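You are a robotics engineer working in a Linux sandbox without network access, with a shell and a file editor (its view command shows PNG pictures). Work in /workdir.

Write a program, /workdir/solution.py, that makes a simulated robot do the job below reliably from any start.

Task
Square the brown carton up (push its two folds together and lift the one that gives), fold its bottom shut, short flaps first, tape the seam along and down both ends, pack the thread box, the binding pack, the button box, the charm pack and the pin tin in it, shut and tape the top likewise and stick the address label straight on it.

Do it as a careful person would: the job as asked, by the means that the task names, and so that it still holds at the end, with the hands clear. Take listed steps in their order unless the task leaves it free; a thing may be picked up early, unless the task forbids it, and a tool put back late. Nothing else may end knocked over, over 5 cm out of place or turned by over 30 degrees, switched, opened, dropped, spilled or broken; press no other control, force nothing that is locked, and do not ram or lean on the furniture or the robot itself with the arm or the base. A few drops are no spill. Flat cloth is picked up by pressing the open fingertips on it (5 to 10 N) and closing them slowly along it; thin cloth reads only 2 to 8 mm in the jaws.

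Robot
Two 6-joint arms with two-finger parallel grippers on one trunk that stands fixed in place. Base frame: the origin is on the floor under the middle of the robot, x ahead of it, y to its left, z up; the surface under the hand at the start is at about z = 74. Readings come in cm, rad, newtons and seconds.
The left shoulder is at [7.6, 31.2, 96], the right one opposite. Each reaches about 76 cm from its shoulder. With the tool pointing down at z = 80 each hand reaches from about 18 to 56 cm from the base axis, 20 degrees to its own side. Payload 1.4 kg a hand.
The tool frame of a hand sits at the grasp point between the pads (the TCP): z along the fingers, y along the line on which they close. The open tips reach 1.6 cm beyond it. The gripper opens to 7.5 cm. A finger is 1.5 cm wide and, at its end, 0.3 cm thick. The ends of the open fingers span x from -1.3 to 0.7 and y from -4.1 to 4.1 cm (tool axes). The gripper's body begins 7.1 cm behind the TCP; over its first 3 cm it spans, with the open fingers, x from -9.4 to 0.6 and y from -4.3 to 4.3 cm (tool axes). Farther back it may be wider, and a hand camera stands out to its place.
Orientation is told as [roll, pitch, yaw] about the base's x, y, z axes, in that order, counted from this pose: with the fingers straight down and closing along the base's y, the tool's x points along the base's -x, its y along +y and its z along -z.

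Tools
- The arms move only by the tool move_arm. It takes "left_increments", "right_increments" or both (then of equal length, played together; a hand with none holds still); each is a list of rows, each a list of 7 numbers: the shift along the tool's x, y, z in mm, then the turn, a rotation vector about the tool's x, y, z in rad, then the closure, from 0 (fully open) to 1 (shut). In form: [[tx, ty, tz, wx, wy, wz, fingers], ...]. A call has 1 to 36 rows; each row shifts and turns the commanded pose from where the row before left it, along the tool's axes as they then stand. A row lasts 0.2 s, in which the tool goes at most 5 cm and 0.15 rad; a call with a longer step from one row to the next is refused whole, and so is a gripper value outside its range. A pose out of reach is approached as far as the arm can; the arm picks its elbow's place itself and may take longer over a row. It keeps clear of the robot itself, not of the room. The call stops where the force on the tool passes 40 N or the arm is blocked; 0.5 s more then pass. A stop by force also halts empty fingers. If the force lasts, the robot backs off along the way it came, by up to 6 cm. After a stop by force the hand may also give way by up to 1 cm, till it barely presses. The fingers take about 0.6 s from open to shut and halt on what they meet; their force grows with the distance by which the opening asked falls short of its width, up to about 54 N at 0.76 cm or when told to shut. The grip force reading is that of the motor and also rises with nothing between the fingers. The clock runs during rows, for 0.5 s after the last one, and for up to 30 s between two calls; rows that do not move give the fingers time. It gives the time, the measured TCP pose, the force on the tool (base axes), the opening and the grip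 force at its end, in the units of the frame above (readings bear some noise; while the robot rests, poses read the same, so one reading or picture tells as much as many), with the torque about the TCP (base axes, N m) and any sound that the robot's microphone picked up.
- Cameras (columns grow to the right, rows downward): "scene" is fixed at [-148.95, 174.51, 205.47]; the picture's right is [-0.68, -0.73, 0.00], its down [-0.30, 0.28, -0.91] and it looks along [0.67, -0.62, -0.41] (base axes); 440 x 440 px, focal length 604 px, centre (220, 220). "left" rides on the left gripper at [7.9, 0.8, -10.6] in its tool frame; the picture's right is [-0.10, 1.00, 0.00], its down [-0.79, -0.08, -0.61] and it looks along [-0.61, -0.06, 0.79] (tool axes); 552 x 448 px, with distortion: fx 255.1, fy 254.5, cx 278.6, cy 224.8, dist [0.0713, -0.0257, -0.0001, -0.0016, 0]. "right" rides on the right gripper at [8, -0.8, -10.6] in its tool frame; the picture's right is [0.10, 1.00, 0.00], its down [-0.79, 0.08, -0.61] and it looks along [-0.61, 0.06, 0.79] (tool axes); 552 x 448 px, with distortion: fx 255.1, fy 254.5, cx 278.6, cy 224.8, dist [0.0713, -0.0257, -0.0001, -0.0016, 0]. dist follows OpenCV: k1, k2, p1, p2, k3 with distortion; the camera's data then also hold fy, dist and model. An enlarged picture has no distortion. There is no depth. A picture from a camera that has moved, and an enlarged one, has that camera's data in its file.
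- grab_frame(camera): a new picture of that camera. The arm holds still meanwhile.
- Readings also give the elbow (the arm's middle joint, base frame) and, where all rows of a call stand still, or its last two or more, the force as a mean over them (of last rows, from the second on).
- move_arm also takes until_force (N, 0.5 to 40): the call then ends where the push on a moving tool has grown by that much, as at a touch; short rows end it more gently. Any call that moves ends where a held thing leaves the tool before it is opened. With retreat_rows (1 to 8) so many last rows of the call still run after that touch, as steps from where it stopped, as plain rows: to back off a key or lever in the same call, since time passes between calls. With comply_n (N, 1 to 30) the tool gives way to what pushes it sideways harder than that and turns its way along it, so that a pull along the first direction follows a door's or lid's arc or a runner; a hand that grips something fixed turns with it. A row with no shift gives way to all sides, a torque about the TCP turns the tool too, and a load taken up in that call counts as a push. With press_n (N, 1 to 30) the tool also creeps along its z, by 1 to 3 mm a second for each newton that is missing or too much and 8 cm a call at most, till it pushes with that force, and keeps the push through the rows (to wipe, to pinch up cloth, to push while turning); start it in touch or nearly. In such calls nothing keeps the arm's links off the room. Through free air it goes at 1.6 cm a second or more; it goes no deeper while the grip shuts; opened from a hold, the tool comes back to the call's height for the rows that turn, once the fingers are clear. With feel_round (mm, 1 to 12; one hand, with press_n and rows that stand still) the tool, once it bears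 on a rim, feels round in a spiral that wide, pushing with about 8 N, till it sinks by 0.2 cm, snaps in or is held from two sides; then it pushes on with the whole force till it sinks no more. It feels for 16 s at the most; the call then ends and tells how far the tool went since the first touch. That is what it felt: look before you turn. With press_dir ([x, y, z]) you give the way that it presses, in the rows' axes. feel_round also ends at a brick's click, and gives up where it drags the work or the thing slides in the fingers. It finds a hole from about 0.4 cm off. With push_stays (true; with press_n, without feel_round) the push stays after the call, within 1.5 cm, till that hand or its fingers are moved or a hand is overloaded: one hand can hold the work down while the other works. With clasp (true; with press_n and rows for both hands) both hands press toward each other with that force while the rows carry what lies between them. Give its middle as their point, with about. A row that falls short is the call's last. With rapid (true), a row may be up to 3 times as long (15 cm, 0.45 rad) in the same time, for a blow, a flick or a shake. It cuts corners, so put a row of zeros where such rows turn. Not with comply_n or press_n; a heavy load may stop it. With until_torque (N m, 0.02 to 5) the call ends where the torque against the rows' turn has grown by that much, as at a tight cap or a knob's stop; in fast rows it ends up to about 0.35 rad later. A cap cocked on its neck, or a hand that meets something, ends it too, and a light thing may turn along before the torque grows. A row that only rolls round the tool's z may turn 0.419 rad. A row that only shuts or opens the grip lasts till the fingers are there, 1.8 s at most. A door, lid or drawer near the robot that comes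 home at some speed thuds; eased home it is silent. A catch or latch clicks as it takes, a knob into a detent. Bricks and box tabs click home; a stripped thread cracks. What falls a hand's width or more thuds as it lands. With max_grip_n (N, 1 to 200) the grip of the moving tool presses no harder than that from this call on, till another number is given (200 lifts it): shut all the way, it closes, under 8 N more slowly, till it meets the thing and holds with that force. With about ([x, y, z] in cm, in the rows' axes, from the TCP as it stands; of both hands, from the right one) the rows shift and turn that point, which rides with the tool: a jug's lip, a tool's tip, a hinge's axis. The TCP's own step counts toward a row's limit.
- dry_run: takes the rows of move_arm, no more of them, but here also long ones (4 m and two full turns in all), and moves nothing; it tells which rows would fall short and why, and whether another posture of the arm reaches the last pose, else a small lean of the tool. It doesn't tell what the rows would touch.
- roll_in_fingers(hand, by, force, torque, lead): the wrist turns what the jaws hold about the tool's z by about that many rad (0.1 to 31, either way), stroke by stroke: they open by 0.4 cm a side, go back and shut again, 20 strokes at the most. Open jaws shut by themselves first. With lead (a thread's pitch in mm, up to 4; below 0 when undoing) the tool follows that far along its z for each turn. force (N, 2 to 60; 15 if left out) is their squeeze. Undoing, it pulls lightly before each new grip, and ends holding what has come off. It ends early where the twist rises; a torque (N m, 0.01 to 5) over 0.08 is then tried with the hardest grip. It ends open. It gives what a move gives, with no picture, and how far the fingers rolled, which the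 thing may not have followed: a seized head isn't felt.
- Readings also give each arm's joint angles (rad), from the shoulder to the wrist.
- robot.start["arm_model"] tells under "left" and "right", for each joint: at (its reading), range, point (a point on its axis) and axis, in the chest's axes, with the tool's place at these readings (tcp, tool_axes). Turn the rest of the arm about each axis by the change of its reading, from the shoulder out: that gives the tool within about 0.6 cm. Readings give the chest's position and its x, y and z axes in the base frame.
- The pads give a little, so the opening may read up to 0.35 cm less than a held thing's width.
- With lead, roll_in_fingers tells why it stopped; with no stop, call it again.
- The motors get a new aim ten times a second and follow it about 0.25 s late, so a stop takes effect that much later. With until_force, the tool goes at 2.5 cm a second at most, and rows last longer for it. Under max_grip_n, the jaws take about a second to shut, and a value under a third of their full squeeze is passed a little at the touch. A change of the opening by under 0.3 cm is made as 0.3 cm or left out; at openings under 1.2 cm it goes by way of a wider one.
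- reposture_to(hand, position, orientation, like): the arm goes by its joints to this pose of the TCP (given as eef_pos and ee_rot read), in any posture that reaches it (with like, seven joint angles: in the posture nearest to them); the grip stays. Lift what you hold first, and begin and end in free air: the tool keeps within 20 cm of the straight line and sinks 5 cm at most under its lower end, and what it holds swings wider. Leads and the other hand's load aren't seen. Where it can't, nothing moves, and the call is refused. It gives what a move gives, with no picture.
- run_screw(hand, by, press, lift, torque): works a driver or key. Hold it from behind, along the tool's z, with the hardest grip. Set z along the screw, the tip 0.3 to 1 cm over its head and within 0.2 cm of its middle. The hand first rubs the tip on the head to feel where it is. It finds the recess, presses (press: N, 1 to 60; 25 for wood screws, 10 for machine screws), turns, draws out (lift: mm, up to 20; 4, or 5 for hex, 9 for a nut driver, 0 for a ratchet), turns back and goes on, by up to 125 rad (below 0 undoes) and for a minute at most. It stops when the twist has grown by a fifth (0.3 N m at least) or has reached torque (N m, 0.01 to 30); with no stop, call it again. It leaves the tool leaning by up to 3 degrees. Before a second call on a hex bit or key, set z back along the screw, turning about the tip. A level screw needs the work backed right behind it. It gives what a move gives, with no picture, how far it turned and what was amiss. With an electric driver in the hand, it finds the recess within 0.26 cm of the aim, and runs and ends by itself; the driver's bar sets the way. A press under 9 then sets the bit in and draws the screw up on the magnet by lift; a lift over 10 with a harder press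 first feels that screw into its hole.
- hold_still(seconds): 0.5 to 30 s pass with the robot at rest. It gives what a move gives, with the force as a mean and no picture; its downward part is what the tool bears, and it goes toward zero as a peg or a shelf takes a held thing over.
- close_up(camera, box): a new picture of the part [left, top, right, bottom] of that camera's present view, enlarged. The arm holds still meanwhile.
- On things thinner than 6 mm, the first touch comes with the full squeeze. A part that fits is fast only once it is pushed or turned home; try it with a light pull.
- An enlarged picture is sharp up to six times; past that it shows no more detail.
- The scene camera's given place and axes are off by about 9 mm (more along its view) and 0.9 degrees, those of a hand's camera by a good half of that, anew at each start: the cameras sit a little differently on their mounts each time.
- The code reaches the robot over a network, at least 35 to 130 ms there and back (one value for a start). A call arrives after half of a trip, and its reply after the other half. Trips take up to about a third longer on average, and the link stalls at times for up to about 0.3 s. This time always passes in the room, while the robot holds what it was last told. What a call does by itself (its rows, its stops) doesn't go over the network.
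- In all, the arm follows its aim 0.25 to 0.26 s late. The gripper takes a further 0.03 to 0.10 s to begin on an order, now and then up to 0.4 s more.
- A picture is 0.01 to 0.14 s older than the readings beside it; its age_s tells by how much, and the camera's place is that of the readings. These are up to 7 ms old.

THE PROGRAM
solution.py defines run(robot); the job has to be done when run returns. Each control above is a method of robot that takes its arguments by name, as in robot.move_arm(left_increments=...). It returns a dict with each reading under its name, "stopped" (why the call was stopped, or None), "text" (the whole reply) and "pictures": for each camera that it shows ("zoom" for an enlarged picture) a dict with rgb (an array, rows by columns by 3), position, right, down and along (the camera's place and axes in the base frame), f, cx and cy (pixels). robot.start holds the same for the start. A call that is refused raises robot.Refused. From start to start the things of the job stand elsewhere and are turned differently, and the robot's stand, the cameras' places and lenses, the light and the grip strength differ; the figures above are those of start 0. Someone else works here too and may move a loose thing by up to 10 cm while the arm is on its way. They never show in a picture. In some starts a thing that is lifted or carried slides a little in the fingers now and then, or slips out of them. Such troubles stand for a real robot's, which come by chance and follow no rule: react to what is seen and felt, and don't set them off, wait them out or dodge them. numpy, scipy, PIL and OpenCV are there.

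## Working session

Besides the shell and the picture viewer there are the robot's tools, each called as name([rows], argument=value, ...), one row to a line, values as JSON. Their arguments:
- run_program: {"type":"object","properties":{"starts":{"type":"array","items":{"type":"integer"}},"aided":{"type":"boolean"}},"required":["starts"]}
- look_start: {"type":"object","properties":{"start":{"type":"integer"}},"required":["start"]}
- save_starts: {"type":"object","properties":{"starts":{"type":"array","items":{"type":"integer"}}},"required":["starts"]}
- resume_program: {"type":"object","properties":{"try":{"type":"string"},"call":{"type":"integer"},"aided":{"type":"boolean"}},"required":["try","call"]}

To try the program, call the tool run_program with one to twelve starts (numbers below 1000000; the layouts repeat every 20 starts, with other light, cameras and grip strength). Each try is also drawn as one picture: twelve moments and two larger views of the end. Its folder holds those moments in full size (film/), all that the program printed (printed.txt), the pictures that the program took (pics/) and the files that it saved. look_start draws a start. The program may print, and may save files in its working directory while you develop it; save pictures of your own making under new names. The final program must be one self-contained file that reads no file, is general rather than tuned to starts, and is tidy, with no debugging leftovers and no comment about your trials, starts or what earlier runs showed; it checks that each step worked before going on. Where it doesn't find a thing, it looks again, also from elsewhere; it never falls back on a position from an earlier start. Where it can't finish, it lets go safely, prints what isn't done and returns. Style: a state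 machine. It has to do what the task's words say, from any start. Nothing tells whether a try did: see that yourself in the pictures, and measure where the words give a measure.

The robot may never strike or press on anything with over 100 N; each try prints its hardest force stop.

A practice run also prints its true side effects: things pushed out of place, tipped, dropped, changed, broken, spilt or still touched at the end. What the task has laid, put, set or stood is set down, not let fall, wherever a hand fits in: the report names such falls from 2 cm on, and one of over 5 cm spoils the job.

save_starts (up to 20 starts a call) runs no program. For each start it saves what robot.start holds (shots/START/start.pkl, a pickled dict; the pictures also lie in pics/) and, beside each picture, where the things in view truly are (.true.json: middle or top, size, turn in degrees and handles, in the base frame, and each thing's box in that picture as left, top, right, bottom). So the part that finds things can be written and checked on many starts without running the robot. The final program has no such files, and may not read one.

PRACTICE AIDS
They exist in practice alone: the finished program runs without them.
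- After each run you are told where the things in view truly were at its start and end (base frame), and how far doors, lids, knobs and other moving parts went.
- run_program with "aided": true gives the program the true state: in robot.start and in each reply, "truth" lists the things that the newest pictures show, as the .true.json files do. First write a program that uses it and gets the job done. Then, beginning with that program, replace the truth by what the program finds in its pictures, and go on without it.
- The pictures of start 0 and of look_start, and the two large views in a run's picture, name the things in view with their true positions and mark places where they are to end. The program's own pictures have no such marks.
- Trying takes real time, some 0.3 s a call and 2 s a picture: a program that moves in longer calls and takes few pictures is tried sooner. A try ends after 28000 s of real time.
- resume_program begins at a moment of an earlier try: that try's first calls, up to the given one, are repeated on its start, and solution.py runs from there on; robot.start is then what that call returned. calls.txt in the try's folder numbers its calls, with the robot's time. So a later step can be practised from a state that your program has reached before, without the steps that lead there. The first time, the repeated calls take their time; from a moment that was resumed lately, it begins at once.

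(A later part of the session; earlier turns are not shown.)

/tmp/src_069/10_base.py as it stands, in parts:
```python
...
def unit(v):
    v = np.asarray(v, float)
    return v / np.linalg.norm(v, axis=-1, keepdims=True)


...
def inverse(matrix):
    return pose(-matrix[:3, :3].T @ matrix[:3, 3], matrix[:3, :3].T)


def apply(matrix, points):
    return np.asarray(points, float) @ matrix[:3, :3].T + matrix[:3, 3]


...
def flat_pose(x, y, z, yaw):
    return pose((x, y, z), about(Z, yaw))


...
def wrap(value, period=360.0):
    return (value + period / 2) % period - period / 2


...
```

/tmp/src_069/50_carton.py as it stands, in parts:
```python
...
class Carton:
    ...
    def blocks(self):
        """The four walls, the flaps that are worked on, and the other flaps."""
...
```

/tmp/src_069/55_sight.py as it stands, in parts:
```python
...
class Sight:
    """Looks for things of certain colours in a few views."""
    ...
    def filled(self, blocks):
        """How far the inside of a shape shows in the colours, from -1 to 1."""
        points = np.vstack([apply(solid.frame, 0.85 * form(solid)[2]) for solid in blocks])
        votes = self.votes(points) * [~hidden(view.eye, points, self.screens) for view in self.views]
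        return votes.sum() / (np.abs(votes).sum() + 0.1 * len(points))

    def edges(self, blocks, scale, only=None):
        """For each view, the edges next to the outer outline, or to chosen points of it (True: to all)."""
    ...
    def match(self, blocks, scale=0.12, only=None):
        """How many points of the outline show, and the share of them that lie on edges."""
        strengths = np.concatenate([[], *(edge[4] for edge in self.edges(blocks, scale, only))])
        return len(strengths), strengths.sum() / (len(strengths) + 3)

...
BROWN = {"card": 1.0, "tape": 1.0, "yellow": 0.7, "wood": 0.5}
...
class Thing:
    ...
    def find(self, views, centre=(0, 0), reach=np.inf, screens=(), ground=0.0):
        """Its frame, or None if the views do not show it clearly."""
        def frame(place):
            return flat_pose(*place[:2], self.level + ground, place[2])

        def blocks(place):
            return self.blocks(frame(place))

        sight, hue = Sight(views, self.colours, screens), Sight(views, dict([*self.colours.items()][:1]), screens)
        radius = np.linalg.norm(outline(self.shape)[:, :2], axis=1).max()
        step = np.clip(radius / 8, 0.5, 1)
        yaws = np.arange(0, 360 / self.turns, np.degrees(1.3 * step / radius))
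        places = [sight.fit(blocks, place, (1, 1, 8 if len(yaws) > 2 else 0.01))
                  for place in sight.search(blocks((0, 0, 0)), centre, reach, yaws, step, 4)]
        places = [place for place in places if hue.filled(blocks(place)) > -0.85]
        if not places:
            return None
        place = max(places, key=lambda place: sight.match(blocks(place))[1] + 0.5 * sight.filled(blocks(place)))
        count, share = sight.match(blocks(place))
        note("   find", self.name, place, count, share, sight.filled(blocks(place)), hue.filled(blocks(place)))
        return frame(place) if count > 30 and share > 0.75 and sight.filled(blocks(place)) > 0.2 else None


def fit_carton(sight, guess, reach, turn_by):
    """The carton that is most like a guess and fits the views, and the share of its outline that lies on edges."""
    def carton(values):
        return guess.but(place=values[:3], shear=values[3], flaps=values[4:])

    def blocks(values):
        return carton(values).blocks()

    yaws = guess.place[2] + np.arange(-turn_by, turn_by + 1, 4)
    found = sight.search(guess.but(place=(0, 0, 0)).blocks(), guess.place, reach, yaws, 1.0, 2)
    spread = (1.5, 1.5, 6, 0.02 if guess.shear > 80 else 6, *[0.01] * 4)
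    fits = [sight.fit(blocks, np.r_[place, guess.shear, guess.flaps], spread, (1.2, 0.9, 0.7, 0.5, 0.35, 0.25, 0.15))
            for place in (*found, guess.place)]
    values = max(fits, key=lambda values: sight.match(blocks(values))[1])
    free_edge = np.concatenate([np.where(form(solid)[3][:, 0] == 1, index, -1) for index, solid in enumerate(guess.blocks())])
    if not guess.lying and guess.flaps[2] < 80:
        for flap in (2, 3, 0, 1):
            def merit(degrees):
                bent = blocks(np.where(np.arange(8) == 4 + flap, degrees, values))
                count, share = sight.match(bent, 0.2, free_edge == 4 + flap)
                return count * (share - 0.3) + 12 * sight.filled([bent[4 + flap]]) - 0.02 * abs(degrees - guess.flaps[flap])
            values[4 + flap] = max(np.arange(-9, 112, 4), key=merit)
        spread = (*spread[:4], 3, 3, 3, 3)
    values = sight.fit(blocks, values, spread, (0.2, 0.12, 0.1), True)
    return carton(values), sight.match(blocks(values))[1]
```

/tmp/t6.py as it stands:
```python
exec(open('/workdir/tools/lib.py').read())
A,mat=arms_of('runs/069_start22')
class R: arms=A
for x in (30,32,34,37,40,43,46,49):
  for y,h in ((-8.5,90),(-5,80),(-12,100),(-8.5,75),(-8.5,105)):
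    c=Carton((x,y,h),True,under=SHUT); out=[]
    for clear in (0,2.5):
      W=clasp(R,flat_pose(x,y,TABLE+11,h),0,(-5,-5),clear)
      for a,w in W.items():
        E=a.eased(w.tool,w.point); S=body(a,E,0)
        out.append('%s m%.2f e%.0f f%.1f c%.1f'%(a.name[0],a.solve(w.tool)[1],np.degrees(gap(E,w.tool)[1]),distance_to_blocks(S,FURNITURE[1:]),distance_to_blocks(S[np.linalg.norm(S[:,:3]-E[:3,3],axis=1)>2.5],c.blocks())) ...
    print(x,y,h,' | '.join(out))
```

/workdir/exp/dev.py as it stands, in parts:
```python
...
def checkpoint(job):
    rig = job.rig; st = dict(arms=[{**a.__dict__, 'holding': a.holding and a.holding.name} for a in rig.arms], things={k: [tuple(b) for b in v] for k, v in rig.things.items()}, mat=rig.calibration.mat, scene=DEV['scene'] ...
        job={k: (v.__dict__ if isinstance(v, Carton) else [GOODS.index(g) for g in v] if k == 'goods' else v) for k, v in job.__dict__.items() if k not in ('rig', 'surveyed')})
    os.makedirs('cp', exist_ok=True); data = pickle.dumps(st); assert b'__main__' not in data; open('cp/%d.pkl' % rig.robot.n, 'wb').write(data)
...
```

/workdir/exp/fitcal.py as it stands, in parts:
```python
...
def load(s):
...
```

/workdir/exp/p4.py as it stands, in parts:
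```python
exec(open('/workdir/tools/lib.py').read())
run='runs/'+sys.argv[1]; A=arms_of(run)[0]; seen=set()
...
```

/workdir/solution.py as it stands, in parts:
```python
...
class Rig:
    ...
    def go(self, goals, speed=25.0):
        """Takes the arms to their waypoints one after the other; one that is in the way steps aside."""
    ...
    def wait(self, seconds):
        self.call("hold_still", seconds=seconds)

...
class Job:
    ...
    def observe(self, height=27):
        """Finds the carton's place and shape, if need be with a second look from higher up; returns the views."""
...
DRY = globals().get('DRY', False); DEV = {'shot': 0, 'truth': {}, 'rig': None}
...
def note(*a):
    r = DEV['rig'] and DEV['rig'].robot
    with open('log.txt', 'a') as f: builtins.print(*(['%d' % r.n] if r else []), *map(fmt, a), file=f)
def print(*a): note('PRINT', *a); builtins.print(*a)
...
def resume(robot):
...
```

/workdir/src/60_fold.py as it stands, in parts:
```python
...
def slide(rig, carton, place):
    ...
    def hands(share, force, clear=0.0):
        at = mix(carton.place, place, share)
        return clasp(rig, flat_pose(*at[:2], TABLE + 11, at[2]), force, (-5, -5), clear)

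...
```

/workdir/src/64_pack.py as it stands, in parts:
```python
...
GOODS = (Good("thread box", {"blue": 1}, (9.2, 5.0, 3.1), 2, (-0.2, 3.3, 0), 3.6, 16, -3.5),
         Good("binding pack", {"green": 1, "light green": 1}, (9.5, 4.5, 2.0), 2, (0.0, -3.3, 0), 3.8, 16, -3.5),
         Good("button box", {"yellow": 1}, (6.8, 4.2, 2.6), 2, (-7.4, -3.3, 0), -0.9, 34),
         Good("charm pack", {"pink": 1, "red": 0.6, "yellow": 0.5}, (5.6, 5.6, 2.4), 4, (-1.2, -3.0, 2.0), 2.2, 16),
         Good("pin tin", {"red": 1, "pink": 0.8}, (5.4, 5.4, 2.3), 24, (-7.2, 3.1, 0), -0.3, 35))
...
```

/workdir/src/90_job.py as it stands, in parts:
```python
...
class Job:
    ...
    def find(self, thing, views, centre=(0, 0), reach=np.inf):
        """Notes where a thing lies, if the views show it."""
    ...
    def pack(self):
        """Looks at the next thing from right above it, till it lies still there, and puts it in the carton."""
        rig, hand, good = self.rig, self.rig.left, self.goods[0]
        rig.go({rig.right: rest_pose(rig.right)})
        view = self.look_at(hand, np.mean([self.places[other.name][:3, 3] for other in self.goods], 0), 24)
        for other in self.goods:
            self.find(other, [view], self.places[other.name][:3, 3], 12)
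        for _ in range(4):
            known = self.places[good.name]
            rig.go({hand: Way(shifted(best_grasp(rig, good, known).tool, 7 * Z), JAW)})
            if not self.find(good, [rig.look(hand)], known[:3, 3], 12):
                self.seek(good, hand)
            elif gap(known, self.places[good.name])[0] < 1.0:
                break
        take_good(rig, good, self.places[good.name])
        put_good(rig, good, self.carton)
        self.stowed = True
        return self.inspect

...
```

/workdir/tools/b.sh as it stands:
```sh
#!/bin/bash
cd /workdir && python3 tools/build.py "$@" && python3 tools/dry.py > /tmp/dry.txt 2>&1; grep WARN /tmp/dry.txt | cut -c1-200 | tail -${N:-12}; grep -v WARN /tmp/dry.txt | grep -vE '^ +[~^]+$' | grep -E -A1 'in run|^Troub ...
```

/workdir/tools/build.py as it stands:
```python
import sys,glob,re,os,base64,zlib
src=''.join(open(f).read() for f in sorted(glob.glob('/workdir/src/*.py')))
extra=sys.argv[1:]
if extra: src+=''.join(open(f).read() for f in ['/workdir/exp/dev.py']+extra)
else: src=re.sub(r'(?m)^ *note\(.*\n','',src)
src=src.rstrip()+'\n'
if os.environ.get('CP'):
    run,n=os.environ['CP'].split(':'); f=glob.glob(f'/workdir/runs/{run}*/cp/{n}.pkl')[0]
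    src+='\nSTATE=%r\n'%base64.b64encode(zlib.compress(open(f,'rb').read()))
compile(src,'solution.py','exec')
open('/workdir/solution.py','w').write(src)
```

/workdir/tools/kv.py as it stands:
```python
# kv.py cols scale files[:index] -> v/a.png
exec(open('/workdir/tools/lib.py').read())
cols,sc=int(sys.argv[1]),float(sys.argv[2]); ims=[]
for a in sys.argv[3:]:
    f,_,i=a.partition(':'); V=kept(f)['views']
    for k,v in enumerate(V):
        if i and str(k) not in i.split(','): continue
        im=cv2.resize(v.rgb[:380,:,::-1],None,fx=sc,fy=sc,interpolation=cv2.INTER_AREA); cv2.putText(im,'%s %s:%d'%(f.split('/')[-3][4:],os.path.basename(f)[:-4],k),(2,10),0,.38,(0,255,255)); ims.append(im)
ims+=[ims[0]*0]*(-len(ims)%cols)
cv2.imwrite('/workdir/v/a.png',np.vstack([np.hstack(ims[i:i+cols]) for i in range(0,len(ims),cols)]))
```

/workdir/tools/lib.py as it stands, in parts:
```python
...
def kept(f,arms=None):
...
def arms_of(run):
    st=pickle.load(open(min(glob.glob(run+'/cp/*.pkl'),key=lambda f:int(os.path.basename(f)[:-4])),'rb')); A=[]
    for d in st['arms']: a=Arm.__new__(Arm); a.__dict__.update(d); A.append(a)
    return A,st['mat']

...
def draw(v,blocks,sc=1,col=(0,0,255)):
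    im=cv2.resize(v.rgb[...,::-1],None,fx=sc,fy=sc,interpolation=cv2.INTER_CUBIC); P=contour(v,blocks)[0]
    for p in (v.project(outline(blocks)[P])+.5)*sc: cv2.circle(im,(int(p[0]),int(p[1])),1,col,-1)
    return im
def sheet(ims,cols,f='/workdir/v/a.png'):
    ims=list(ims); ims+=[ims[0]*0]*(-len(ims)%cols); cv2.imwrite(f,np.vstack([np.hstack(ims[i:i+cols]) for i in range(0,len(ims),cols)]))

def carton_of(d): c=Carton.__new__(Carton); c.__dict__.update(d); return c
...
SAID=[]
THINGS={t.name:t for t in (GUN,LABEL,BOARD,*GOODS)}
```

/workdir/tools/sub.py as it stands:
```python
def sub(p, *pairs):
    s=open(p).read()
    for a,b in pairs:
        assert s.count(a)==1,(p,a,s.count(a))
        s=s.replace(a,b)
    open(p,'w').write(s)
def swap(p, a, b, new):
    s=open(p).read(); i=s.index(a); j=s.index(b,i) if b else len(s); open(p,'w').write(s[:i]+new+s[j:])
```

```bash
cd /workdir && sed -i 's/flat_pose(\*at\[:2\], TABLE + 11, at\[2\])/flat_pose(*at[:2], TABLE + 9, at[2])/' src/60_fold.py && sed -i 's/TABLE+11/TABLE+9/' /tmp/t6.py && python3 /tmp/t6.py | sed -n '1,5p;21,25p'; awk '$1>=245 && $1<=335' runs/069_start22/log.txt | cut -c1-200; cat runs/070_start22/log.txt | cut -c1-200
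```

```text
30 -8.5 90 l m0.98 e0 f7.9 c0.8 | r m0.70 e0 f8.8 c0.3 | l m0.93 e0 f7.9 c3.3 | r m0.67 e0 f8.8 c2.4
30 -5 80 l m0.85 e0 f10.0 c0.8 | r m0.78 e0 f7.8 c0.3 | l m0.82 e0 f10.3 c3.3 | r m0.76 e0 f7.7 c2.4
30 -12 100 l m0.87 e0 f6.8 c0.8 | r m0.55 e0 f10.5 c0.3 | l m0.79 e0 f6.8 c3.3 | r m0.51 e0 f10.8 c2.4
30 -8.5 75 l m0.78 e0 f11.2 c0.8 | r m0.70 e0 f7.6 c0.3 | l m0.75 e0 f11.7 c3.3 | r m0.68 e0 f7.6 c2.4
30 -8.5 105 l m0.70 e0 f6.7 c0.8 | r m0.53 e0 f11.6 c0.3 | l m0.63 e0 f6.7 c3.3 | r m0.49 e0 f12.1 c2.4
40 -8.5 90 l m0.81 e0 f15.1 c0.8 | r m0.50 e0 f15.7 c0.3 | l m0.80 e0 f15.1 c3.3 | r m0.48 e0 f15.7 c2.4
40 -5 80 l m0.57 e0 f15.2 c0.8 | r m0.69 e0 f13.3 c0.3 | l m0.54 e0 f14.8 c3.3 | r m0.68 e0 f13.0 c2.4
40 -12 100 l m1.03 e0 f12.5 c0.8 | r m0.31 e0 f15.2 c0.3 | l m1.04 e0 f12.1 c3.3 | r m0.27 e0 f15.0 c2.4
40 -8.5 75 l m0.44 e0 f13.7 c0.8 | r m0.73 e0 f12.3 c0.3 | l m0.41 e0 f13.2 c3.3 | r m0.71 e0 f11.8 c2.4
40 -8.5 105 l m1.11 e0 f11.3 c0.8 | r m0.25 e0 f14.2 c0.3 | l m1.04 e0 f10.8 c3.3 | r m0.21 e0 f14.2 c2.4
251 STATE 1 5 check_tape 1
258 carton stands (44.6 -8.79 152.1) sh 3 fl (90 90 90 90) un (0 0 0 0) q 0.88 | err (0.12 0.06 -0.63) sh 0 (-1 -4 -0 -0) res 0.06
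258    tape 31 30 28 24 22 20 19 26 29 32 36 40 43 46 11 56 54 52
258 STATE 2 5 inspect 1
262 carton stands (44.6 -8.8 152.1) sh 3 fl (90 90 90 90) un (0 0 0 0) q 0.88 | err (0.13 0.05 -0.64) sh 0 (-1 -4 -0 -0) res 0.06
262 STATE 2 5 turn_over 1
271 STATE 2 5 inspect 2
277 carton lying (32.37 -8.24 91.18) sh -2 fl (-0 0 0 0) un (90 90 90 90) q 0.87 | err (-0.05 0.06 -0.28) sh 0 (-0 0 0 -1) res 0.10
277 STATE 2 5 stand 1
284 flap 0.00
288 STATE 2 5 inspect 3
293 carton stands (33.09 -12.1 167.8) sh -4 fl (-1 27 0 107) un (90 90 90 90) q 0.37 | err (-3.39 -0.01 72.45) sh -1 (-1 27 0 106) res 0.09
293 carton stands (31.75 -13 94.9) sh -0 fl (90 90 90 90) un (0 0 0 0) q 0.51 | err (-4.73 -0.9 -180.5) sh -3 (-0 0 -0 -0) res 0.09
293 carton lying (36.4 -12.13 95.03) sh -3 fl (0 0 0 0) un (90 90 90 90) q 0.80 | err (-0.08 -0.04 -0.35) sh -0 (0 0 0 -1) res 0.09
293 carton stands (31.76 -13.08 95.21) sh -0 fl (98 2 0 -1) un (90 90 90 90) q 0.48 | err (-4.72 -0.98 -0.17) sh 2 (98 2 0 -2) res 0.09
293 STATE 2 5 stand 2
299 flap 0.00
303 STATE 2 5 inspect 4
308 carton stands (39.06 -15.31 170.5) sh -12 fl (107 32 -7 -3) un (90 90 90 90) q 0.58 | err (-2.21 0.09 72.61) sh -10 (107 32 -7 -4) res 0.08
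308 carton stands (36.73 -16.44 97.71) sh -2 fl (90 90 90 90) un (0 0 0 0) q 0.58 | err (-4.54 -1.04 -180.2) sh -4 (-2 0 -0 -0) res 0.08
308 carton lying (41.2 -15.37 97.85) sh -3 fl (0 0 -0 0) un (90 90 90 90) q 0.88 | err (-0.08 0.04 -0.03) sh -0 (0 0 -0 -1) res 0.08
308 carton stands (36.45 -16.62 96.61) sh -3 fl (88 4 3 3) un (90 90 90 90) q 0.60 | err (-4.83 -1.22 -1.27) sh -1 (88 4 3 1) res 0.08
308 STATE 2 5 stand 3
314 flap 0.25
318 STATE 2 5 inspect 5
323 carton stands (43.33 -7.42 150) sh -2 fl (-0 2 0 -1) un (90 90 90 90) q 0.90 | err (0.1 0.07 -0.71) sh 0 (-0 2 -1 -0) res 0.09
323 STATE 2 5 pack 1
326    find thread box (57.31 24.18 90.46) 76 0.89 0.87 -0.06  err (0.38 -0.02 0.05 -0.54) true (56.3 24.6 76.1) -89.00 tilt 0
326    find binding pack (48.86 24.23 83.11) 66 0.63 0.31 -0.84 NONE err None true (47.3 24.5 75.6) -89.00 tilt 0
326 NONE err None true (38.3 25.4 75.9) -89.00 tilt 0
331 thread box 4.86
335 down (-0.1 0.03 -0.03) 4.86
264 (33.76 5.83 104.7) (-0.17 0.13 -0.07) (-0.5 0.34 -0.71) (33.78 -23.33 104.5) (-0.2 -0.21 0.13) (0 0.34 -0.11) 0.06
266 (29.91 -6.53 88.05) (-0.33 0.02 -0.15) (0.4 -0.6 0.9) (33.79 -23.33 104.5) (-0.21 -0.21 0.13) (0.1 0 -0.5) 0.07
268 (29.91 -6.53 88.05) (-0.33 0.02 -0.15) (0.14 -0.29 0.43) (33.66 -23.36 104.7) (-0.08 -0.18 0.02) (-0.44 0.39 -0.33) 0.07
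270 (29.9 -6.53 88.04) (-0.32 0.02 -0.14) (0.1 -0.2 0.7) (55.25 -19.82 88.46) (-0.31 -0.11 -0.56) (3.8 -0.4 0.5) 0.06
272 (32.77 -8.67 88.58) (-0.98 1 -0.68) (-5.7 1.5 0.6) (54.39 -18.27 87.89) (-1.65 -0.49 0.01) (6 -2.2 0.5) 0.70
274 (32.71 -0.99 94.21) (0.06 0.28 0.09) (-3.28 4.39 0.92) (45.24 -20.96 93.96) (-0.26 -0.06 0.34) (6.64 -7.69 -0.56) 7.80
276 (35.84 3.31 94.6) (-0.35 0.04 -0.1) (-3.3 8.75 -1.51) (35.53 -20.29 94.42) (-0.05 -0.06 0.08) (-3.03 -8.01 -1.34) 10.43
278 (41.62 3.52 87.66) (-0.12 -0.17 -0.11) (-4.8 6.3 -1.4) (41.28 -19.99 88.37) (0.22 -0.36 -0.82) (-2.1 -5.2 1.6) 5.16
280 (41.72 5.7 87.22) (-0.22 0.15 0.13) (3.2 -1.5 0.2) (41.59 -22.67 87.23) (-0.09 -0.18 0.12) (3.8 0.6 0.3) 0.06
```

```bash
cd /workdir && cat > tools/go.sh <<'EOF'
#!/bin/bash
# go.sh RUN:CALL STATE UNTIL_PART [wait] -> solution.py that resumes the machine
cd /workdir; cat > exp/go.py <<EOF
class Stop(Exception): pass
def run(robot):
    job=resume(robot); first=getattr(job,'$2'); inspect0=job.inspect
    if ${4:-0} and not DRY: job.rig.wait(${4:-0})
    def inspect():
        if job.part>=$3: job.observe(); raise Stop
        return inspect0()
    def survey(): return first
    job.inspect=inspect; job.survey=survey
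    try: job.run()
    except Stop: pass
    except Exception:
        import traceback; note(traceback.format_exc()); builtins.print('Error:', traceback.format_exc()[-300:])
EOF
CP=$1 tools/b.sh exp/truth.py $5 exp/go.py
EOF
chmod +x tools/go.sh; tools/go.sh 069_start22:271 inspect 3
```

```text
WARN [('square', 2115), ('square_up', 1285)] {'left pin tin': 0.1}
WARN [('square', 2115), ('square_up', 1288)] {'left pin tin': 0.1}
WARN [('square', 2115), ('square_up', 1289)] {'left pin tin': 0.1}
WARN [('press_label', 2424), ('press_label', 1864)] {'left eased6': 0.6}
WARN [('press_label', 1866), ('lift_off', 1215)] {'left eased6': 0.6}
dry ok, t=1176Traceback (most recent call last):
  File "/workdir/tools/build.py", line 4, in <module>
    if extra: src+=''.join(open(f).read() for f in ['/workdir/exp/dev.py']+extra)
                   ~~~~~~~^^^^^^^^^^^^^^^^^^^^^^^^^^^^^^^^^^^^^^^^^^^^^^^^^^^^^^^
  File "/workdir/tools/build.py", line 4, in <genexpr>
    if extra: src+=''.join(open(f).read() for f in ['/workdir/exp/dev.py']+extra)
                           ~~~~^^^
FileNotFoundError: [Errno 2] No such file or directory: 'exp/go.py'
bash: EOF: command not found
tools/go.sh: line 16: warning: here-document at line 3 delimited by end-of-file (wanted `EOF')
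```

Create /workdir/tools/go.sh:
```python
#!/bin/bash
# go.sh RUN:CALL STATE UNTIL_PART [wait [extra file]] -> solution.py that resumes the machine
cd /workdir; cat > exp/go.py <<END
class Stop(Exception): pass
def run(robot):
    job=resume(robot); first=getattr(job,'$2'); inspect0=job.inspect
    if ${4:-0} and not DRY: job.rig.wait(${4:-0})
    def inspect():
        if job.part>=$3: job.observe(); raise Stop
        return inspect0()
    def survey(): return first
    job.inspect=inspect; job.survey=survey
    try: job.run()
    except Stop: pass
    except Exception:
        import traceback; note(traceback.format_exc()); builtins.print('Error:', traceback.format_exc()[-300:])
END
CP=$1 tools/b.sh exp/truth.py $5 exp/go.py
```

```text
Existing file was successfully overwritten at /workdir/tools/go.sh
```

```bash
cd /workdir && chmod +x tools/go.sh; tools/go.sh 069_start22:271 inspect 3
```

```text
Error: .py", line 2347, in checkpoint
    os.makedirs('cp', exist_ok=True); data = pickle.dumps(st); assert b'__main__' not in data; open('cp/%d.pkl' % rig.robot.n, 'wb').write(data)
AttributeError: Can't get local object 'run.<locals>.inspect'

dry ok, t=0
```

```bash
cd /workdir && sed -i "s/if k not in ('rig', 'surveyed')}/if k not in ('rig', 'surveyed', 'inspect', 'survey')}/" exp/dev.py; tools/go.sh 069_start22:271 inspect 3; grep -E 'STATE' /tmp/dry/log.txt | awk '{printf "%s ",$5}'
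```

```text
dry ok, t=311
survey inspect stand inspect pack inspect look_in shove inspect look_in pack inspect look_in shove inspect look_in pack inspect look_in pack inspect look_in pack inspect look_in inspect 
```

resume_program(try="069_start22", call=271, aided=true)

```text
start 22: the program ran to its end; ended at 950 s after 190 calls; force stops 0; side effects: none; picture: runs/072_start22/film.png
truly, at the start (base frame, cm): brown carton middle [41.9, -9.5, 74.2], turned -107.0 degrees; thread box middle [56.3, 24.6, 76.1], turned -89.0 degrees; brown carton inside top [37.6, -8.2, 82.3], turned -107.0 degrees; binding pack middle [47.3, 24.5, 75.6], turned -89.0 degrees; button box middle [38.3, 25.4, 75.9], turned -89.0 degrees; charm pack middle [53.4, 13.9, 75.8], turned -89.0 degrees; pin tin middle [41.4, 14.0, 75.7], turned -89.0 degrees; address label middle [62.1, -31.2, 81.5], turned -104.0 degrees; brown carton back wall middle [37.2, -24.8, 75.1], turned to 178.0 degrees (shut 90.0, open 0.0); brown carton back bottom flap middle [28.5, -22.1, 75.1], turned to 0.0 degrees (shut 90.0, open 0.0); brown carton front bottom flap middle [33.2, -6.8, 74.2], turned to 0.0 degrees (shut 90.0, open 0.0); brown carton left wall middle [42.9, -6.2, 74.8], turned to 2.0 degrees (shut 90.0, open 0.0); brown carton left bottom flap middle [34.6, -3.6, 74.8], turned to 0.0 degrees (shut 90.0, open 0.0); brown carton back top flap middle [45.9, -27.5, 75.1], turned to 0.0 degrees (shut 90.0, open 0.0); brown carton front top flap middle [50.6, -12.2, 74.2], turned to 0.0 degrees (shut 90.0, open 0.0); brown carton left top flap middle [51.3, -8.8, 74.8], turned to 0.0 degrees (shut 90.0, open 0.0)
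truly, at the end (base frame, cm): brown carton middle [46.3, 0.4, 79.2], turned -30.0 degrees; binding pack middle [42.8, -2.7, 75.6], turned -35.0 degrees; button box middle [50.9, -7.4, 76.0], turned -30.0 degrees; charm pack middle [45.3, -4.4, 77.7], turned -30.0 degrees; pin tin middle [47.4, -13.5, 75.9], turned -28.0 degrees; address label middle [62.1, -31.2, 81.5], turned -104.0 degrees; brown carton left top flap middle [32.4, -1.1, 88.0], turned to 0.0 degrees (shut 90.0, open 0.0); brown carton back top flap middle [38.8, -14.0, 88.4], turned to 1.1 degrees (shut 90.0, open 0.0); brown carton front top flap middle [46.3, 0.5, 88.4], turned to -0.9 degrees (shut 90.0, open 0.0); brown carton left wall middle [32.4, -1.1, 79.2], turned to 87.6 degrees (shut 90.0, open 0.0); brown carton back wall middle [38.8, -14.1, 79.2], turned to 92.4 degrees (shut 90.0, open 0.0); brown carton right top flap middle [52.7, -12.6, 88.0], turned to -0.0 degrees (shut 90.0, open 0.0); brown carton back bottom flap middle [40.8, -10.6, 74.2], turned to 90.1 degrees (shut 90.0, open 0.0); brown carton right wall middle [52.7, -12.6, 79.2], turned to 87.6 degrees (shut 90.0, open 0.0); order board middle [47.4, 20.0, 74.3], turned -89.0 degrees; brown carton right bottom flap middle [49.1, -10.7, 74.6], turned to 89.9 degrees (shut 90.0, open 0.0)
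truly, parts that move: brown carton back wall turns from 90 (shut) to 0 (open) degrees: 178 at the start, 92.4 to 178 on the way, 92.4 at the end; brown carton back bottom flap turns from 90 (shut) to 0 (open) degrees: 0 at the start, 0 to 90.4 on the way, 90.1 at the end; brown carton front bottom flap turns from 90 (shut) to 0 (open) degrees: 0 at the start, 0 to 90.3 on the way, 90.1 at the end; brown carton left wall turns from 90 (shut) to 0 (open) degrees: 2 at the start, 2 to 87.6 on the way, 87.6 at the end; brown carton left bottom flap turns from 90 (shut) to 0 (open) degrees: 0 at the start, 0 to 91.3 on the way, 89.9 at the end; brown carton back top flap turns from 90 (shut) to 0 (open) degrees: 0 at the start, 0 to 1.2 on the way, 1.1 at the end; brown carton front top flap turns from 90 (shut) to 0 (open) degrees: 0 at the start, -2.2 to 0.8 on the way, -0.9 at the end; brown carton left top flap turns from 90 (shut) to 0 (open) degrees: 0 at the start, 0 to 0 on the way, 0 at the end
Trouble in pack: the hand missed the button box.
```

```bash
cd /workdir && grep -vE 'STATE.*inspect' $(ls -d runs/* | tail -1)/log.txt | cut -c1-210
```

```text
271 STATE 2 5 survey 1
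277 carton lying (32.38 -8.26 91.14) sh -2 fl (-0 0 -0 -0) un (90 90 90 90) q 0.87 | err (-0.03 0.04 -0.32) sh 0 (-0 0 -0 -1) res 0.10
277 STATE 2 5 slide 1
289 carton lying (39.49 -8.59 89.68) sh -2 fl (-0 0 -0 0) un (90 90 90 90) q 0.89 | err (-0.11 0.02 -0.34) sh 0 (-0 0 -1 -1) res 0.07
289 STATE 2 5 stand 1
296 flap 0.25
305 carton stands (43.29 -7.17 149.8) sh -2 fl (-1 2 1 -1) un (90 90 90 90) q 0.90 | err (0.12 0.07 -0.62) sh 0 (-1 2 -0 -0) res 0.08
305 STATE 2 5 pack 1
308    find thread box (57.31 24.16 90.19) 76 0.90 0.87 -0.03  err (0.39 -0.04 0.05 -0.81) true (56.3 24.6 76.1) -89.00 tilt 0
308    find binding pack (48.86 24.1 83.33) 66 0.62 0.21 -0.82 NONE err None true (47.3 24.5 75.6) -89.00 tilt 0
308 NONE err None true (38.3 25.4 75.9) -89.00 tilt 0
313 thread box 4.86
317 down (-0.2 0 -0.02) 4.93 12.80
324 carton stands (43.31 -7.19 149.8) sh -2 fl (-0 2 0 -1) un (90 90 90 90) q 0.90 | err (0.14 0.05 -0.6) sh 0 (-0 2 -1 -0) res 0.08
324 STATE 2 5 look_in 1
326    inside thread(-0.6 3.3 -3 0.6 0) moved (-0.14 -0.05 0)
326    patch thread box 17.12 0.00 -5.00
326 STATE 2 5 shove 1
337 carton stands (43.32 -7.19 149.8) sh -2 fl (-0 2 1 -1) un (90 90 90 90) q 0.90 | err (0.15 0.05 -0.58) sh 1 (-0 2 -0 -0) res 0.08
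337 STATE 2 5 look_in 2
339    inside thread(1.5 3.3 -3.1 4.6 3) moved (-0.15 -0.05 0)
339    patch thread box 15.88 0.00 -2.75
339 STATE 2 4 pack 1
342    find binding pack (48.82 24.31 82.23) 66 0.64 0.19 -0.81 NONE err None true (47.3 24.5 75.6) -89.00 tilt 0
342    find button box (37.56 27.09 139.9) 23 0.22 0.29 -0.75 NONE err None true (38.3 25.4 75.9) -89.00 tilt 0
347 binding pack 4.36
351 down (-0.06 0.08 -0.34) 4.43 12.60
358 carton stands (43.31 -7.19 149.8) sh -2 fl (-0 2 1 -1) un (90 90 90 90) q 0.90 | err (0.14 0.05 -0.55) sh 0 (-0 2 -0 0) res 0.08
358 STATE 2 4 look_in 1
360    inside thread(1.5 3.3 -3.1 4.6 3) binding(-0.2 -3.5 -3.6 0.6 0) moved (-0.14 -0.05 0)
360    patch binding pack 11.12 0.00 -4.75
360 STATE 2 4 shove 1
371 carton stands (43.31 -7.18 149.8) sh -2 fl (-0 2 1 -1) un (90 90 90 90) q 0.90 | err (0.13 0.06 -0.54) sh 0 (-0 2 -1 0) res 0.08
371 STATE 2 4 look_in 2
373    inside thread(1.5 3.3 -3.1 4.6 3) binding(1.8 -3.7 -3.7 -5.4 3) moved (-0.13 -0.06 0)
373    patch binding pack 8.12 0.00 -2.50
373 STATE 2 3 pack 1
376    find button box (37.46 25.38 154.1) 27 0.44 0.53 -0.78 NONE err None true (38.3 25.4 75.9) -89.00 tilt 0
381 button box 0.00
381 PRINT Trouble in pack: the hand missed the button box.
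381 STATE 2 3 recover 1
390 carton stands (43.3 -7.17 149.8) sh -2 fl (-0 2 2 -1) un (90 90 90 90) q 0.90 | err (0.13 0.07 -0.6) sh 0 (-0 2 0 0) res 0.08
394 carton stands (43.31 -7.19 149.8) sh -2 fl (-0 2 1 -1) un (90 90 90 90) q 0.90 | err (0.14 0.05 -0.59) sh 0 (-0 2 0 -0) res 0.08
394 STATE 2 3 pack 2
402 button box 4.07
406 down (-0.06 -0.02 -0.14) 4.14 12.30
413 carton stands (43.31 -7.19 149.8) sh -2 fl (-0 2 0 -1) un (90 90 90 90) q 0.90 | err (0.14 0.05 -0.57) sh 0 (-0 2 -1 -0) res 0.08
413 STATE 2 3 look_in 1
415    inside thread(1.5 3.3 -3.1 4.6 3) binding(1.8 -3.7 -3.7 -5.4 3) button(-7.5 -3.6 -3.3 -0.4 0) moved (-0.14 -0.05 0)
415    patch button box 26.56 5.44 -10.75
415 STATE 2 2 pack 1
418    find pin tin (42.38 13.42 0) 60 0.88 0.91 0.91  err (0.36 -0.17 0.05 -0) true (41.4 14 75.7) -89.00 tilt 0
423 charm pack 5.54
427 down (-0.22 0.04 -0.11) 5.54 13.20
434 carton stands (43.31 -7.19 149.8) sh -2 fl (-0 2 0 -1) un (90 90 90 90) q 0.90 | err (0.13 0.05 -0.6) sh 1 (-0 2 -1 -0) res 0.08
434 STATE 2 2 look_in 1
436    inside thread(1.5 3.3 -3.1 4.6 3) binding(1.8 -3.7 -3.7 -5.4 3) button(-7.5 -3.6 -3.3 -0.4 0) charm(-1.4 -3.4 -1.7 0.6 3) moved (-0.13 -0.05 0)
436    patch charm pack 17.94 0.00 -3.75
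436 STATE 2 1 pack 1
444 pin tin 5.26
448 down (-0.44 0.29 -0.56) 5.29 13.00
455 carton stands (43.32 -7.2 149.8) sh -2 fl (0 2 0 -1) un (90 90 90 90) q 0.91 | err (0.15 0.04 -0.57) sh 1 (0 2 -1 -0) res 0.08
455 STATE 2 1 look_in 1
457    inside thread(1.5 3.3 -3.1 4.6 3) binding(1.8 -3.7 -3.7 -5.4 3) button(-7.5 -3.6 -3.3 -0.4 0) charm(-1.2 -3.5 -1.6 -0.4 3) pin(-7.5 3.4 -3.4 1.6 0) moved (-0.15 -0.04 0)
457    patch pin tin 32.00 7.44 -9.75
461 carton stands (43.31 -7.19 149.8) sh -2 fl (-0 2 1 -1) un (90 90 90 90) q 0.90 | err (0.14 0.05 -0.61) sh 0 (-0 2 0 -0) res 0.08
```

```bash
cd /workdir && ls runs/069_start26/k | tr '\n' ' '; python3 tools/kv.py 3 0.75 runs/069_start26/k/{311,350,354,358}_find.pkl runs/072_start22/k/{308,376}_find.pkl
```

```text
027_carton.pkl 027_survey.pkl 029_find.pkl 044_carton.pkl 062_carton.pkl 080_carton.pkl 095_carton.pkl 117_carton.pkl 131_carton.pkl 169_carton.pkl 171_find.pkl 254_carton.pkl 258_carton.pkl 273_carton.pkl 288_carton.pkl 291_find.pkl 308_inside.pkl 311_find.pkl 328_inside.pkl 343_carton.pkl 347_carton.pkl 350_find.pkl 354_find.pkl 358_find.pkl 362_find.pkl 376_inside.pkl 393_inside.pkl 410_inside.pkl 414_carton.pkl 428_carton.pkl 450_carton.pkl 472_carton.pkl 486_carton.pkl 508_carton.pkl 522_carton.pkl 544_carton.pkl 566_carton.pkl 580_carton.pkl 602_carton.pkl 616_carton.pkl 630_carton.pkl 636_find.pkl 
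```

View /workdir/v/a.png

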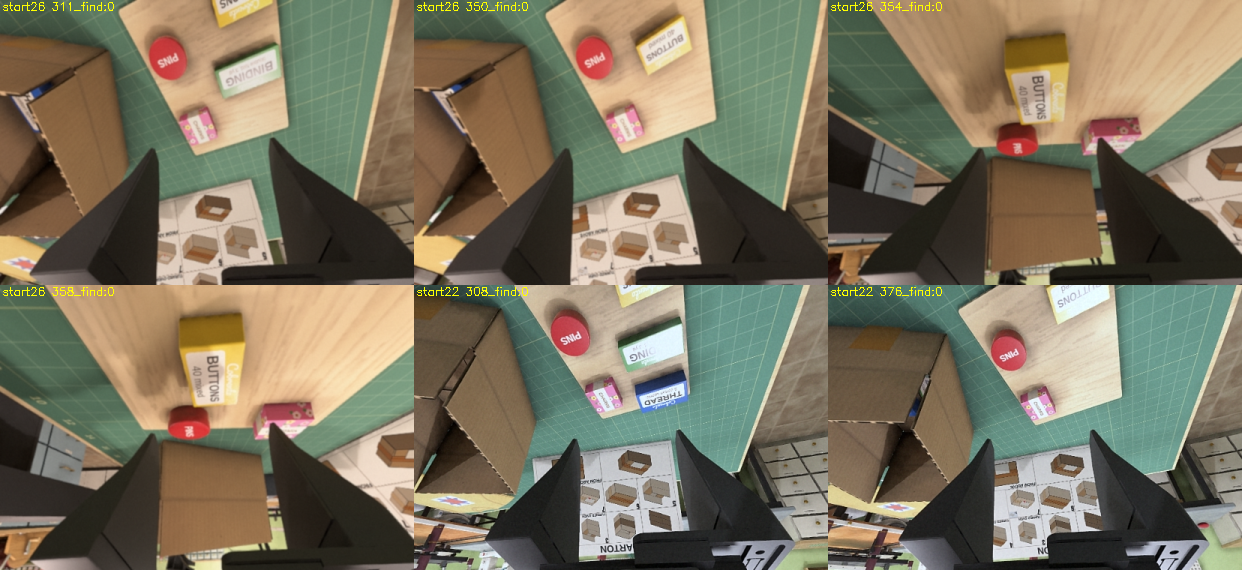

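```bash
cd /workdir && cat > /tmp/t7.py <<'EOF'
exec(open('/workdir/tools/lib.py').read())
R=[]
for run in sorted(glob.glob('runs/06[0-9]_start*')+glob.glob('runs/07*')):
    if not glob.glob(run+'/cp/*.pkl'): continue
    try: A,mat=arms_of(run); off=pickle.load(open(sorted(glob.glob(run+'/cp/*.pkl'))[0],'rb'))['off']
    except Exception as e: continue
    for f in sorted(glob.glob(run+'/k/*find.pkl')):
        d=kept(f,A); v=d['views'][0]
        if v.side<0 or len(d['views'])>1: continue
        for g in GOODS:
            t=v.truth.get(g.name); SAID[:]=[]
            fr=g.find([v],(47,20),14,ground=0.6)
            if not SAID: continue
            place=SAID[2]; ok=bool(t) and np.linalg.norm(place[:2]-off[:2]-t['centre'][:2])<1 and (g.turns>9 or abs(wrap(place[2]-t['yaw'],360/g.turns))<6)
            R.append((g.name,ok,*SAID[3:],f))
pickle.dump(R,open('/tmp/R.pkl','wb'))
for g in GOODS:
    for ok in (1,0):
        L=[r for r in R if r[0]==g.name and r[1]==ok and r[2]>30]; L.sort(key=lambda r:(r[3]+.5*r[4])*(1 if ok else -1))
        print(g.name,'RIGHT' if ok else 'WRONG',len(L),' | '.join('%d %.2f %.2f %.2f'%r[2:6] for r in L[:8]))
EOF
time python3 /tmp/t7.py
```

```text
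thread box RIGHT 30 76 0.87 0.16 -0.66 | 76 0.87 0.22 -0.59 | 76 0.88 0.20 -0.61 | 76 0.87 0.25 -0.57 | 76 0.87 0.68 -0.25 | 76 0.88 0.69 -0.24 | 76 0.88 0.77 -0.21 | 76 0.89 0.76 -0.25
thread box WRONG 8 32 0.62 0.51 -0.81 | 32 0.62 0.49 -0.81 | 31 0.51 0.65 -0.80 | 33 0.57 0.37 -0.81 | 31 0.45 0.60 -0.80 | 31 0.43 0.54 -0.79 | 76 0.50 0.19 -0.70 | 41 0.38 -0.19 -0.85
binding pack RIGHT 11 66 0.69 0.31 -0.83 | 66 0.74 0.32 -0.84 | 66 0.77 0.41 -0.83 | 66 0.80 0.36 -0.83 | 66 0.77 0.49 -0.78 | 66 0.74 0.63 -0.84 | 56 0.72 0.66 -0.15 | 52 0.71 0.80 0.11
binding pack WRONG 19 32 0.79 0.67 -0.31 | 66 0.65 0.44 -0.85 | 66 0.67 0.37 -0.79 | 66 0.67 0.38 -0.82 | 66 0.65 0.35 -0.85 | 66 0.65 0.34 -0.81 | 66 0.62 0.36 -0.82 | 66 0.64 0.32 -0.84
button box RIGHT 21 69 0.75 -0.07 -0.40 | 69 0.77 -0.08 -0.68 | 69 0.67 0.30 -0.79 | 69 0.81 0.11 -0.14 | 69 0.81 0.12 -0.13 | 69 0.82 0.16 -0.08 | 41 0.72 0.40 -0.70 | 34 0.71 0.47 -0.79
button box WRONG 5 69 0.87 0.37 0.03 | 39 0.64 0.46 -0.83 | 31 0.45 0.51 -0.77 | 31 0.43 0.53 -0.77 | 69 0.57 0.18 -0.84
charm pack RIGHT 102 51 0.80 0.10 -0.50 | 52 0.80 0.12 -0.48 | 51 0.81 0.15 -0.47 | 68 0.67 0.48 -0.09 | 68 0.84 0.37 -0.17 | 58 0.87 0.33 -0.06 | 68 0.81 0.45 -0.19 | 68 0.85 0.39 -0.11
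charm pack WRONG 4 68 0.86 0.61 0.04 | 68 0.78 0.75 -0.74 | 68 0.77 0.67 -0.59 | 68 0.46 -0.45 -0.83
pin tin RIGHT 107 60 0.66 0.68 0.28 | 60 0.67 0.74 0.39 | 60 0.75 0.85 0.48 | 42 0.79 0.82 0.79 | 60 0.81 0.88 0.88 | 60 0.81 0.88 0.88 | 59 0.83 0.87 0.81 | 60 0.81 0.91 0.91
pin tin WRONG 2 60 0.88 0.86 0.85 | 43 0.56 0.12 -0.51
real	1m1.012s
user	1m57.038s
sys	0m1.481s
```

```bash
cd /workdir && cat > /tmp/t8.py <<'EOF'
exec(open('/workdir/tools/lib.py').read())
R=pickle.load(open('/tmp/R.pkl','rb')); ims=[]
for r in R:
    if not r[1] and r[2]>30 and r[3]>.72:
        f=r[-1]; run=f.split('/k/')[0]; A,mat=arms_of(run); v=kept(f,A)['views'][0]; g=THINGS[r[0]]; g.find([v],(47,20),14,ground=0.6); p=SAID[2]
        t=v.truth.get(g.name); print(r[0],f,p,t and (t['centre'],t['yaw']))
        ims.append(cv2.resize(draw(v,g.blocks(flat_pose(*p[:2],g.level+.6,p[2])))[:380],None,fx=.75,fy=.75))
sheet(ims,3)
EOF
python3 /tmp/t8.py
```

```text
button box runs/062_start9/k/323_find.pkl [40.06 26.75 90.96] ([42.8, 25.5, 75.9], -88.0)
charm pack runs/063_start4/k/332_find.pkl [52.77 14.84 89.95] ([52.1, 16.0, 75.8], -90.0)
binding pack runs/063_start7/k/293_find.pkl [44.24 26.39 99.14] ([45.4, 23.7, 75.6], -80.0)
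pin tin runs/069_start24/k/372_find.pkl [41.73 14.61 13.68] ([43.1, 14.9, 75.7], -92.0)
charm pack runs/069_start25/k/295_find.pkl [54.65 14.34 -1.06] ([53.0, 14.3, 75.8], -90.0)
charm pack runs/069_start25/k/352_find.pkl [54.6  14.3  -0.24] ([53.0, 14.3, 75.8], -90.0)
```

View /workdir/v/a.png

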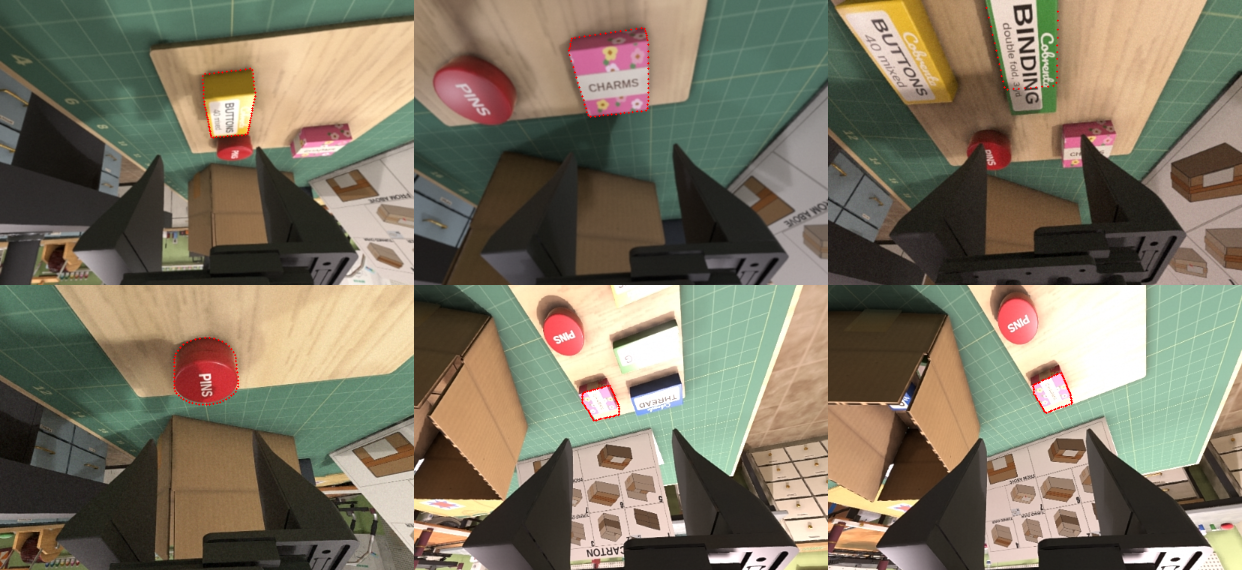

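```bash
cd /workdir && cat > /tmp/p.py <<'EOF'
exec(open('/workdir/tools/sub.py').read())
sub('/workdir/src/55_sight.py',('''        return frame(place) if count > 30 and share > 0.75 and sight.filled(blocks(place)) > 0.2 else None''',
'''        return frame(place) if count > 38 and share > 0.75 and share + sight.filled(blocks(place)) / 4 > 0.78 else None'''))
sub('/workdir/src/90_job.py',('[0] < 1.0:','[0] < 0.6:'))
EOF
python3 /tmp/p.py; cat /tmp/t3.py; cat /tmp/t4.py; grep -h 'find tape gun\|find address' runs/06[3-9]*/log.txt | awk '{for(i=1;i<=NF;i++) if($i~/\)$/){print $3,$(i+1),$(i+2),$(i+3); break}}' | sort -k1,1 -k2,2n | awk '{n[$1]++; if(n[$1]<=5) print}'
```

```text
exec(open('/workdir/tools/lib.py').read())
# errors of short flaps while the longs are open
rows=[]
for f in sorted(glob.glob('/workdir/runs/06[359]_start*/k/*_carton.pkl')):
    d=pickle.load(open(f,'rb'))
    if not d['true'] or d['res']>1 or d['found']['lying']: continue
    e=d['found']['flaps']-d['true']['flaps']; t=d['true']['flaps']
    if t[2:].max()<15 and np.abs(e).max()>4 or np.abs(e[2:]).max()>6: print(f[14:],t.round(),e.round())
    rows.append(e)
print(len(rows))
exec(open('/workdir/tools/lib.py').read())
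f=sys.argv[1]; A,_=arms_of(os.path.dirname(os.path.dirname(f))); d=kept(f,A); c=carton_of(d['found'])
sheet([draw(v,c.blocks(),2)[0:560,200:900] for v in d['views']],2)
address 66 0.88 0.82
address 66 0.88 0.85
address 66 0.89 0.90
address 66 0.89 0.90
address 66 0.90 0.77
tape 112 0.57 0.53
tape 112 0.58 0.55
tape 113 0.58 0.54
tape 113 0.75 0.68
tape 113 0.75 0.72
```

```bash
cd /workdir && cat > /tmp/t9.py <<'EOF'
exec(open('/workdir/tools/lib.py').read())
from multiprocessing import Pool
def one(run):
    A,mat=arms_of(run); out=[]
    for f in sorted(glob.glob(run+'/k/*_carton.pkl')):
        d=pickle.load(open(f,'rb'))
        if not d['true'] or d['res']>1 or d['found']['lying'] or d['true']['lying'] or d['guess']['flaps'][2]>=80 or max(d['true']['flaps'])<15: continue
        d=kept(f,A); c,q=fit_carton(Sight(d['views'],BROWN),carton_of(d['guess']),12,32)
        out.append((f,d['true']['flaps'],c.flaps-d['true']['flaps'],d['found']['flaps']-d['true']['flaps']))
    return out
with Pool(2) as p: R=sum(p.map(one,sorted(glob.glob('/workdir/runs/06[359]_start*'))),[])
bad=lambda t,e: t[2:].max()<15 and np.abs(e).max()>4 or np.abs(e[2:]).max()>6
for f,t,e,e0 in R:
    if bad(t,e) or bad(t,e0): print(f[14:],t.round(),'new',e.round(),'old',e0.round())
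print(len(R),sum(bad(r[1],r[2]) for r in R),sum(bad(r[1],r[3]) for r in R))
EOF
cat > /tmp/p.py <<'EOF'
exec(open('/workdir/tools/sub.py').read())
sub('/workdir/src/55_sight.py',('''                count, share = sight.match(bent, 0.2, free_edge == 4 + flap)
                return count * (share - 0.3) + 12 * sight.filled([bent[4 + flap]]) - 0.02 * abs(degrees - guess.flaps[flap])
''','''                edges = sum((strength - 0.4).sum() * min(1, slant(view, bent[4 + flap]) / 0.25)
                            for view, _, _, _, strength, _ in sight.edges(bent, 0.2, free_edge == 4 + flap))
                return edges + 12 * sight.filled([bent[4 + flap]]) - 0.02 * abs(degrees - guess.flaps[flap])
'''),('''def fit_carton(sight''','''def slant(view, plate):
    """The sine of the angle under which a view shows a plate; seen edge on, it would fit any edge behind it."""
    return abs(unit(apply(inverse(plate.frame), view.eye))[2])


def fit_carton(sight'''))
EOF
python3 /tmp/p.py; export OMP_NUM_THREADS=1; time python3 /tmp/t9.py
```

```text
063_start0/k/119_carton.pkl [91. 92. -1. -1.] new [-1. -0. -0.  1.] old [ -1. -87.  -0.   1.]
063_start1/k/121_carton.pkl [92. 92. -1. -1.] new [-1. -1. -1.  1.] old [ -1. -77.   0.   1.]
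063_start1/k/143_carton.pkl [93. 92. -1. -1.] new [-1. -1.  0.  1.] old [ -1. -80.   0.   1.]
063_start1/k/156_carton.pkl [92. 92. -1. -1.] new [-1. -1.  0.  1.] old [ -1. -77.   0.   1.]
063_start1/k/178_carton.pkl [93. 92. -1. -1.] new [-1. -0.  0.  1.] old [ -1. -77.   0.   1.]
063_start1/k/191_carton.pkl [93. 92. -1. -0.] new [-1. -1.  0.  1.] old [ -0. -77.   0.   1.]
063_start1/k/213_carton.pkl [93. 92. -1. -0.] new [-1. -1. -0.  1.] old [ -1. -80.  -0.   1.]
063_start1/k/226_carton.pkl [93. 92. -1.  0.] new [-1. -1.  0.  1.] old [ -1. -76.   0.   1.]
065_start10/k/429_carton.pkl [88. 87. 50. 51.] new [0. 3. 0. 2.] old [-1.  1.  0. 11.]
065_start14/k/425_carton.pkl [88. 88. 50. 51.] new [-0.  0.  0.  2.] old [ -1. -56.   0.  11.]
065_start23/k/177_carton.pkl [91. 91. 48. 51.] new [-3. -0.  1.  1.] old [-3. -1. -1. 11.]
065_start26/k/175_carton.pkl [92. 91. 49. 51.] new [-3. -0. -1.  2.] old [-3. -0. -1. 11.]
069_start11/k/136_carton.pkl [91. 94. 51. 52.] new [-1. -1. -1.  1.] old [-1. -1. -1. 11.]
069_start14/k/464_carton.pkl [88. 87. 50. 51.] new [-2.  0.  0.  2.] old [-1. -0.  0. 11.]
069_start27/k/425_carton.pkl [83. 86.  0. -0.] new [-1.  1. -0.  0.] old [ -1. -27.  -0.   0.]
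153 0 15
real	2m26.223s
user	4m13.160s
sys	0m1.502s
```

```bash
cd /workdir && cat /tmp/faults.sh; python3 tools/build.py exp/truth.py && cp solution.py /tmp/sol_f.py; export OMP_NUM_THREADS=1; time (for k in 2 4 6 9 11 12; do echo $k; done | xargs -P 2 -I{} sh -c 'SRC=/tmp/sol_f.py FAULT={} timeout 500 python3 tools/dry.py > /tmp/fault_{}.txt 2>&1'); for k in 2 4 6 9 11 12; do echo "== $k: $(grep -c 'fault at' /tmp/fault_$k.txt)"; grep -v 'fault at' /tmp/fault_$k.txt | sort | uniq -c | cut -c1-200; done
```

```text
cd /workdir
for k in "$@"; do SRC=/tmp/sol_f.py FAULT=$k python3 tools/dry.py > /tmp/fault_$k.txt 2>&1; done
== 2: 30
      1 dry ok, t=1986
== 4: 27
      1 dry ok, t=2146
== 6: 14
      1 Not done: pack it; shut and tape its top; stick the label on.
     16 Trouble in recover: no free way for the left hand.
      1 Trouble in rest: no free way for the left hand.
      1 dry ok, t=1115
== 9: 19
      1 Not done: stick the label on; put the gun back.
      1 Trouble in free_hands: no free way for the right hand.
     11 Trouble in recover: no free way for the right hand.
      1 Trouble in return_gun: no free way for the right hand.
      1 dry ok, t=1744
== 11: 8
      1 Not done: pack it; shut and tape its top; stick the label on.
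     13 Trouble in recover: no free way for the left hand.
      1 Trouble in rest: no free way for the left hand.
      1 dry ok, t=1003
== 12: 5
      1 Not done: pack it; shut and tape its top; stick the label on.
     13 Trouble in recover: no free way for the left hand.
      1 Trouble in rest: no free way for the left hand.
      1 dry ok, t=901
real	3m54.404s
user	6m8.653s
sys	0m1.207s
```

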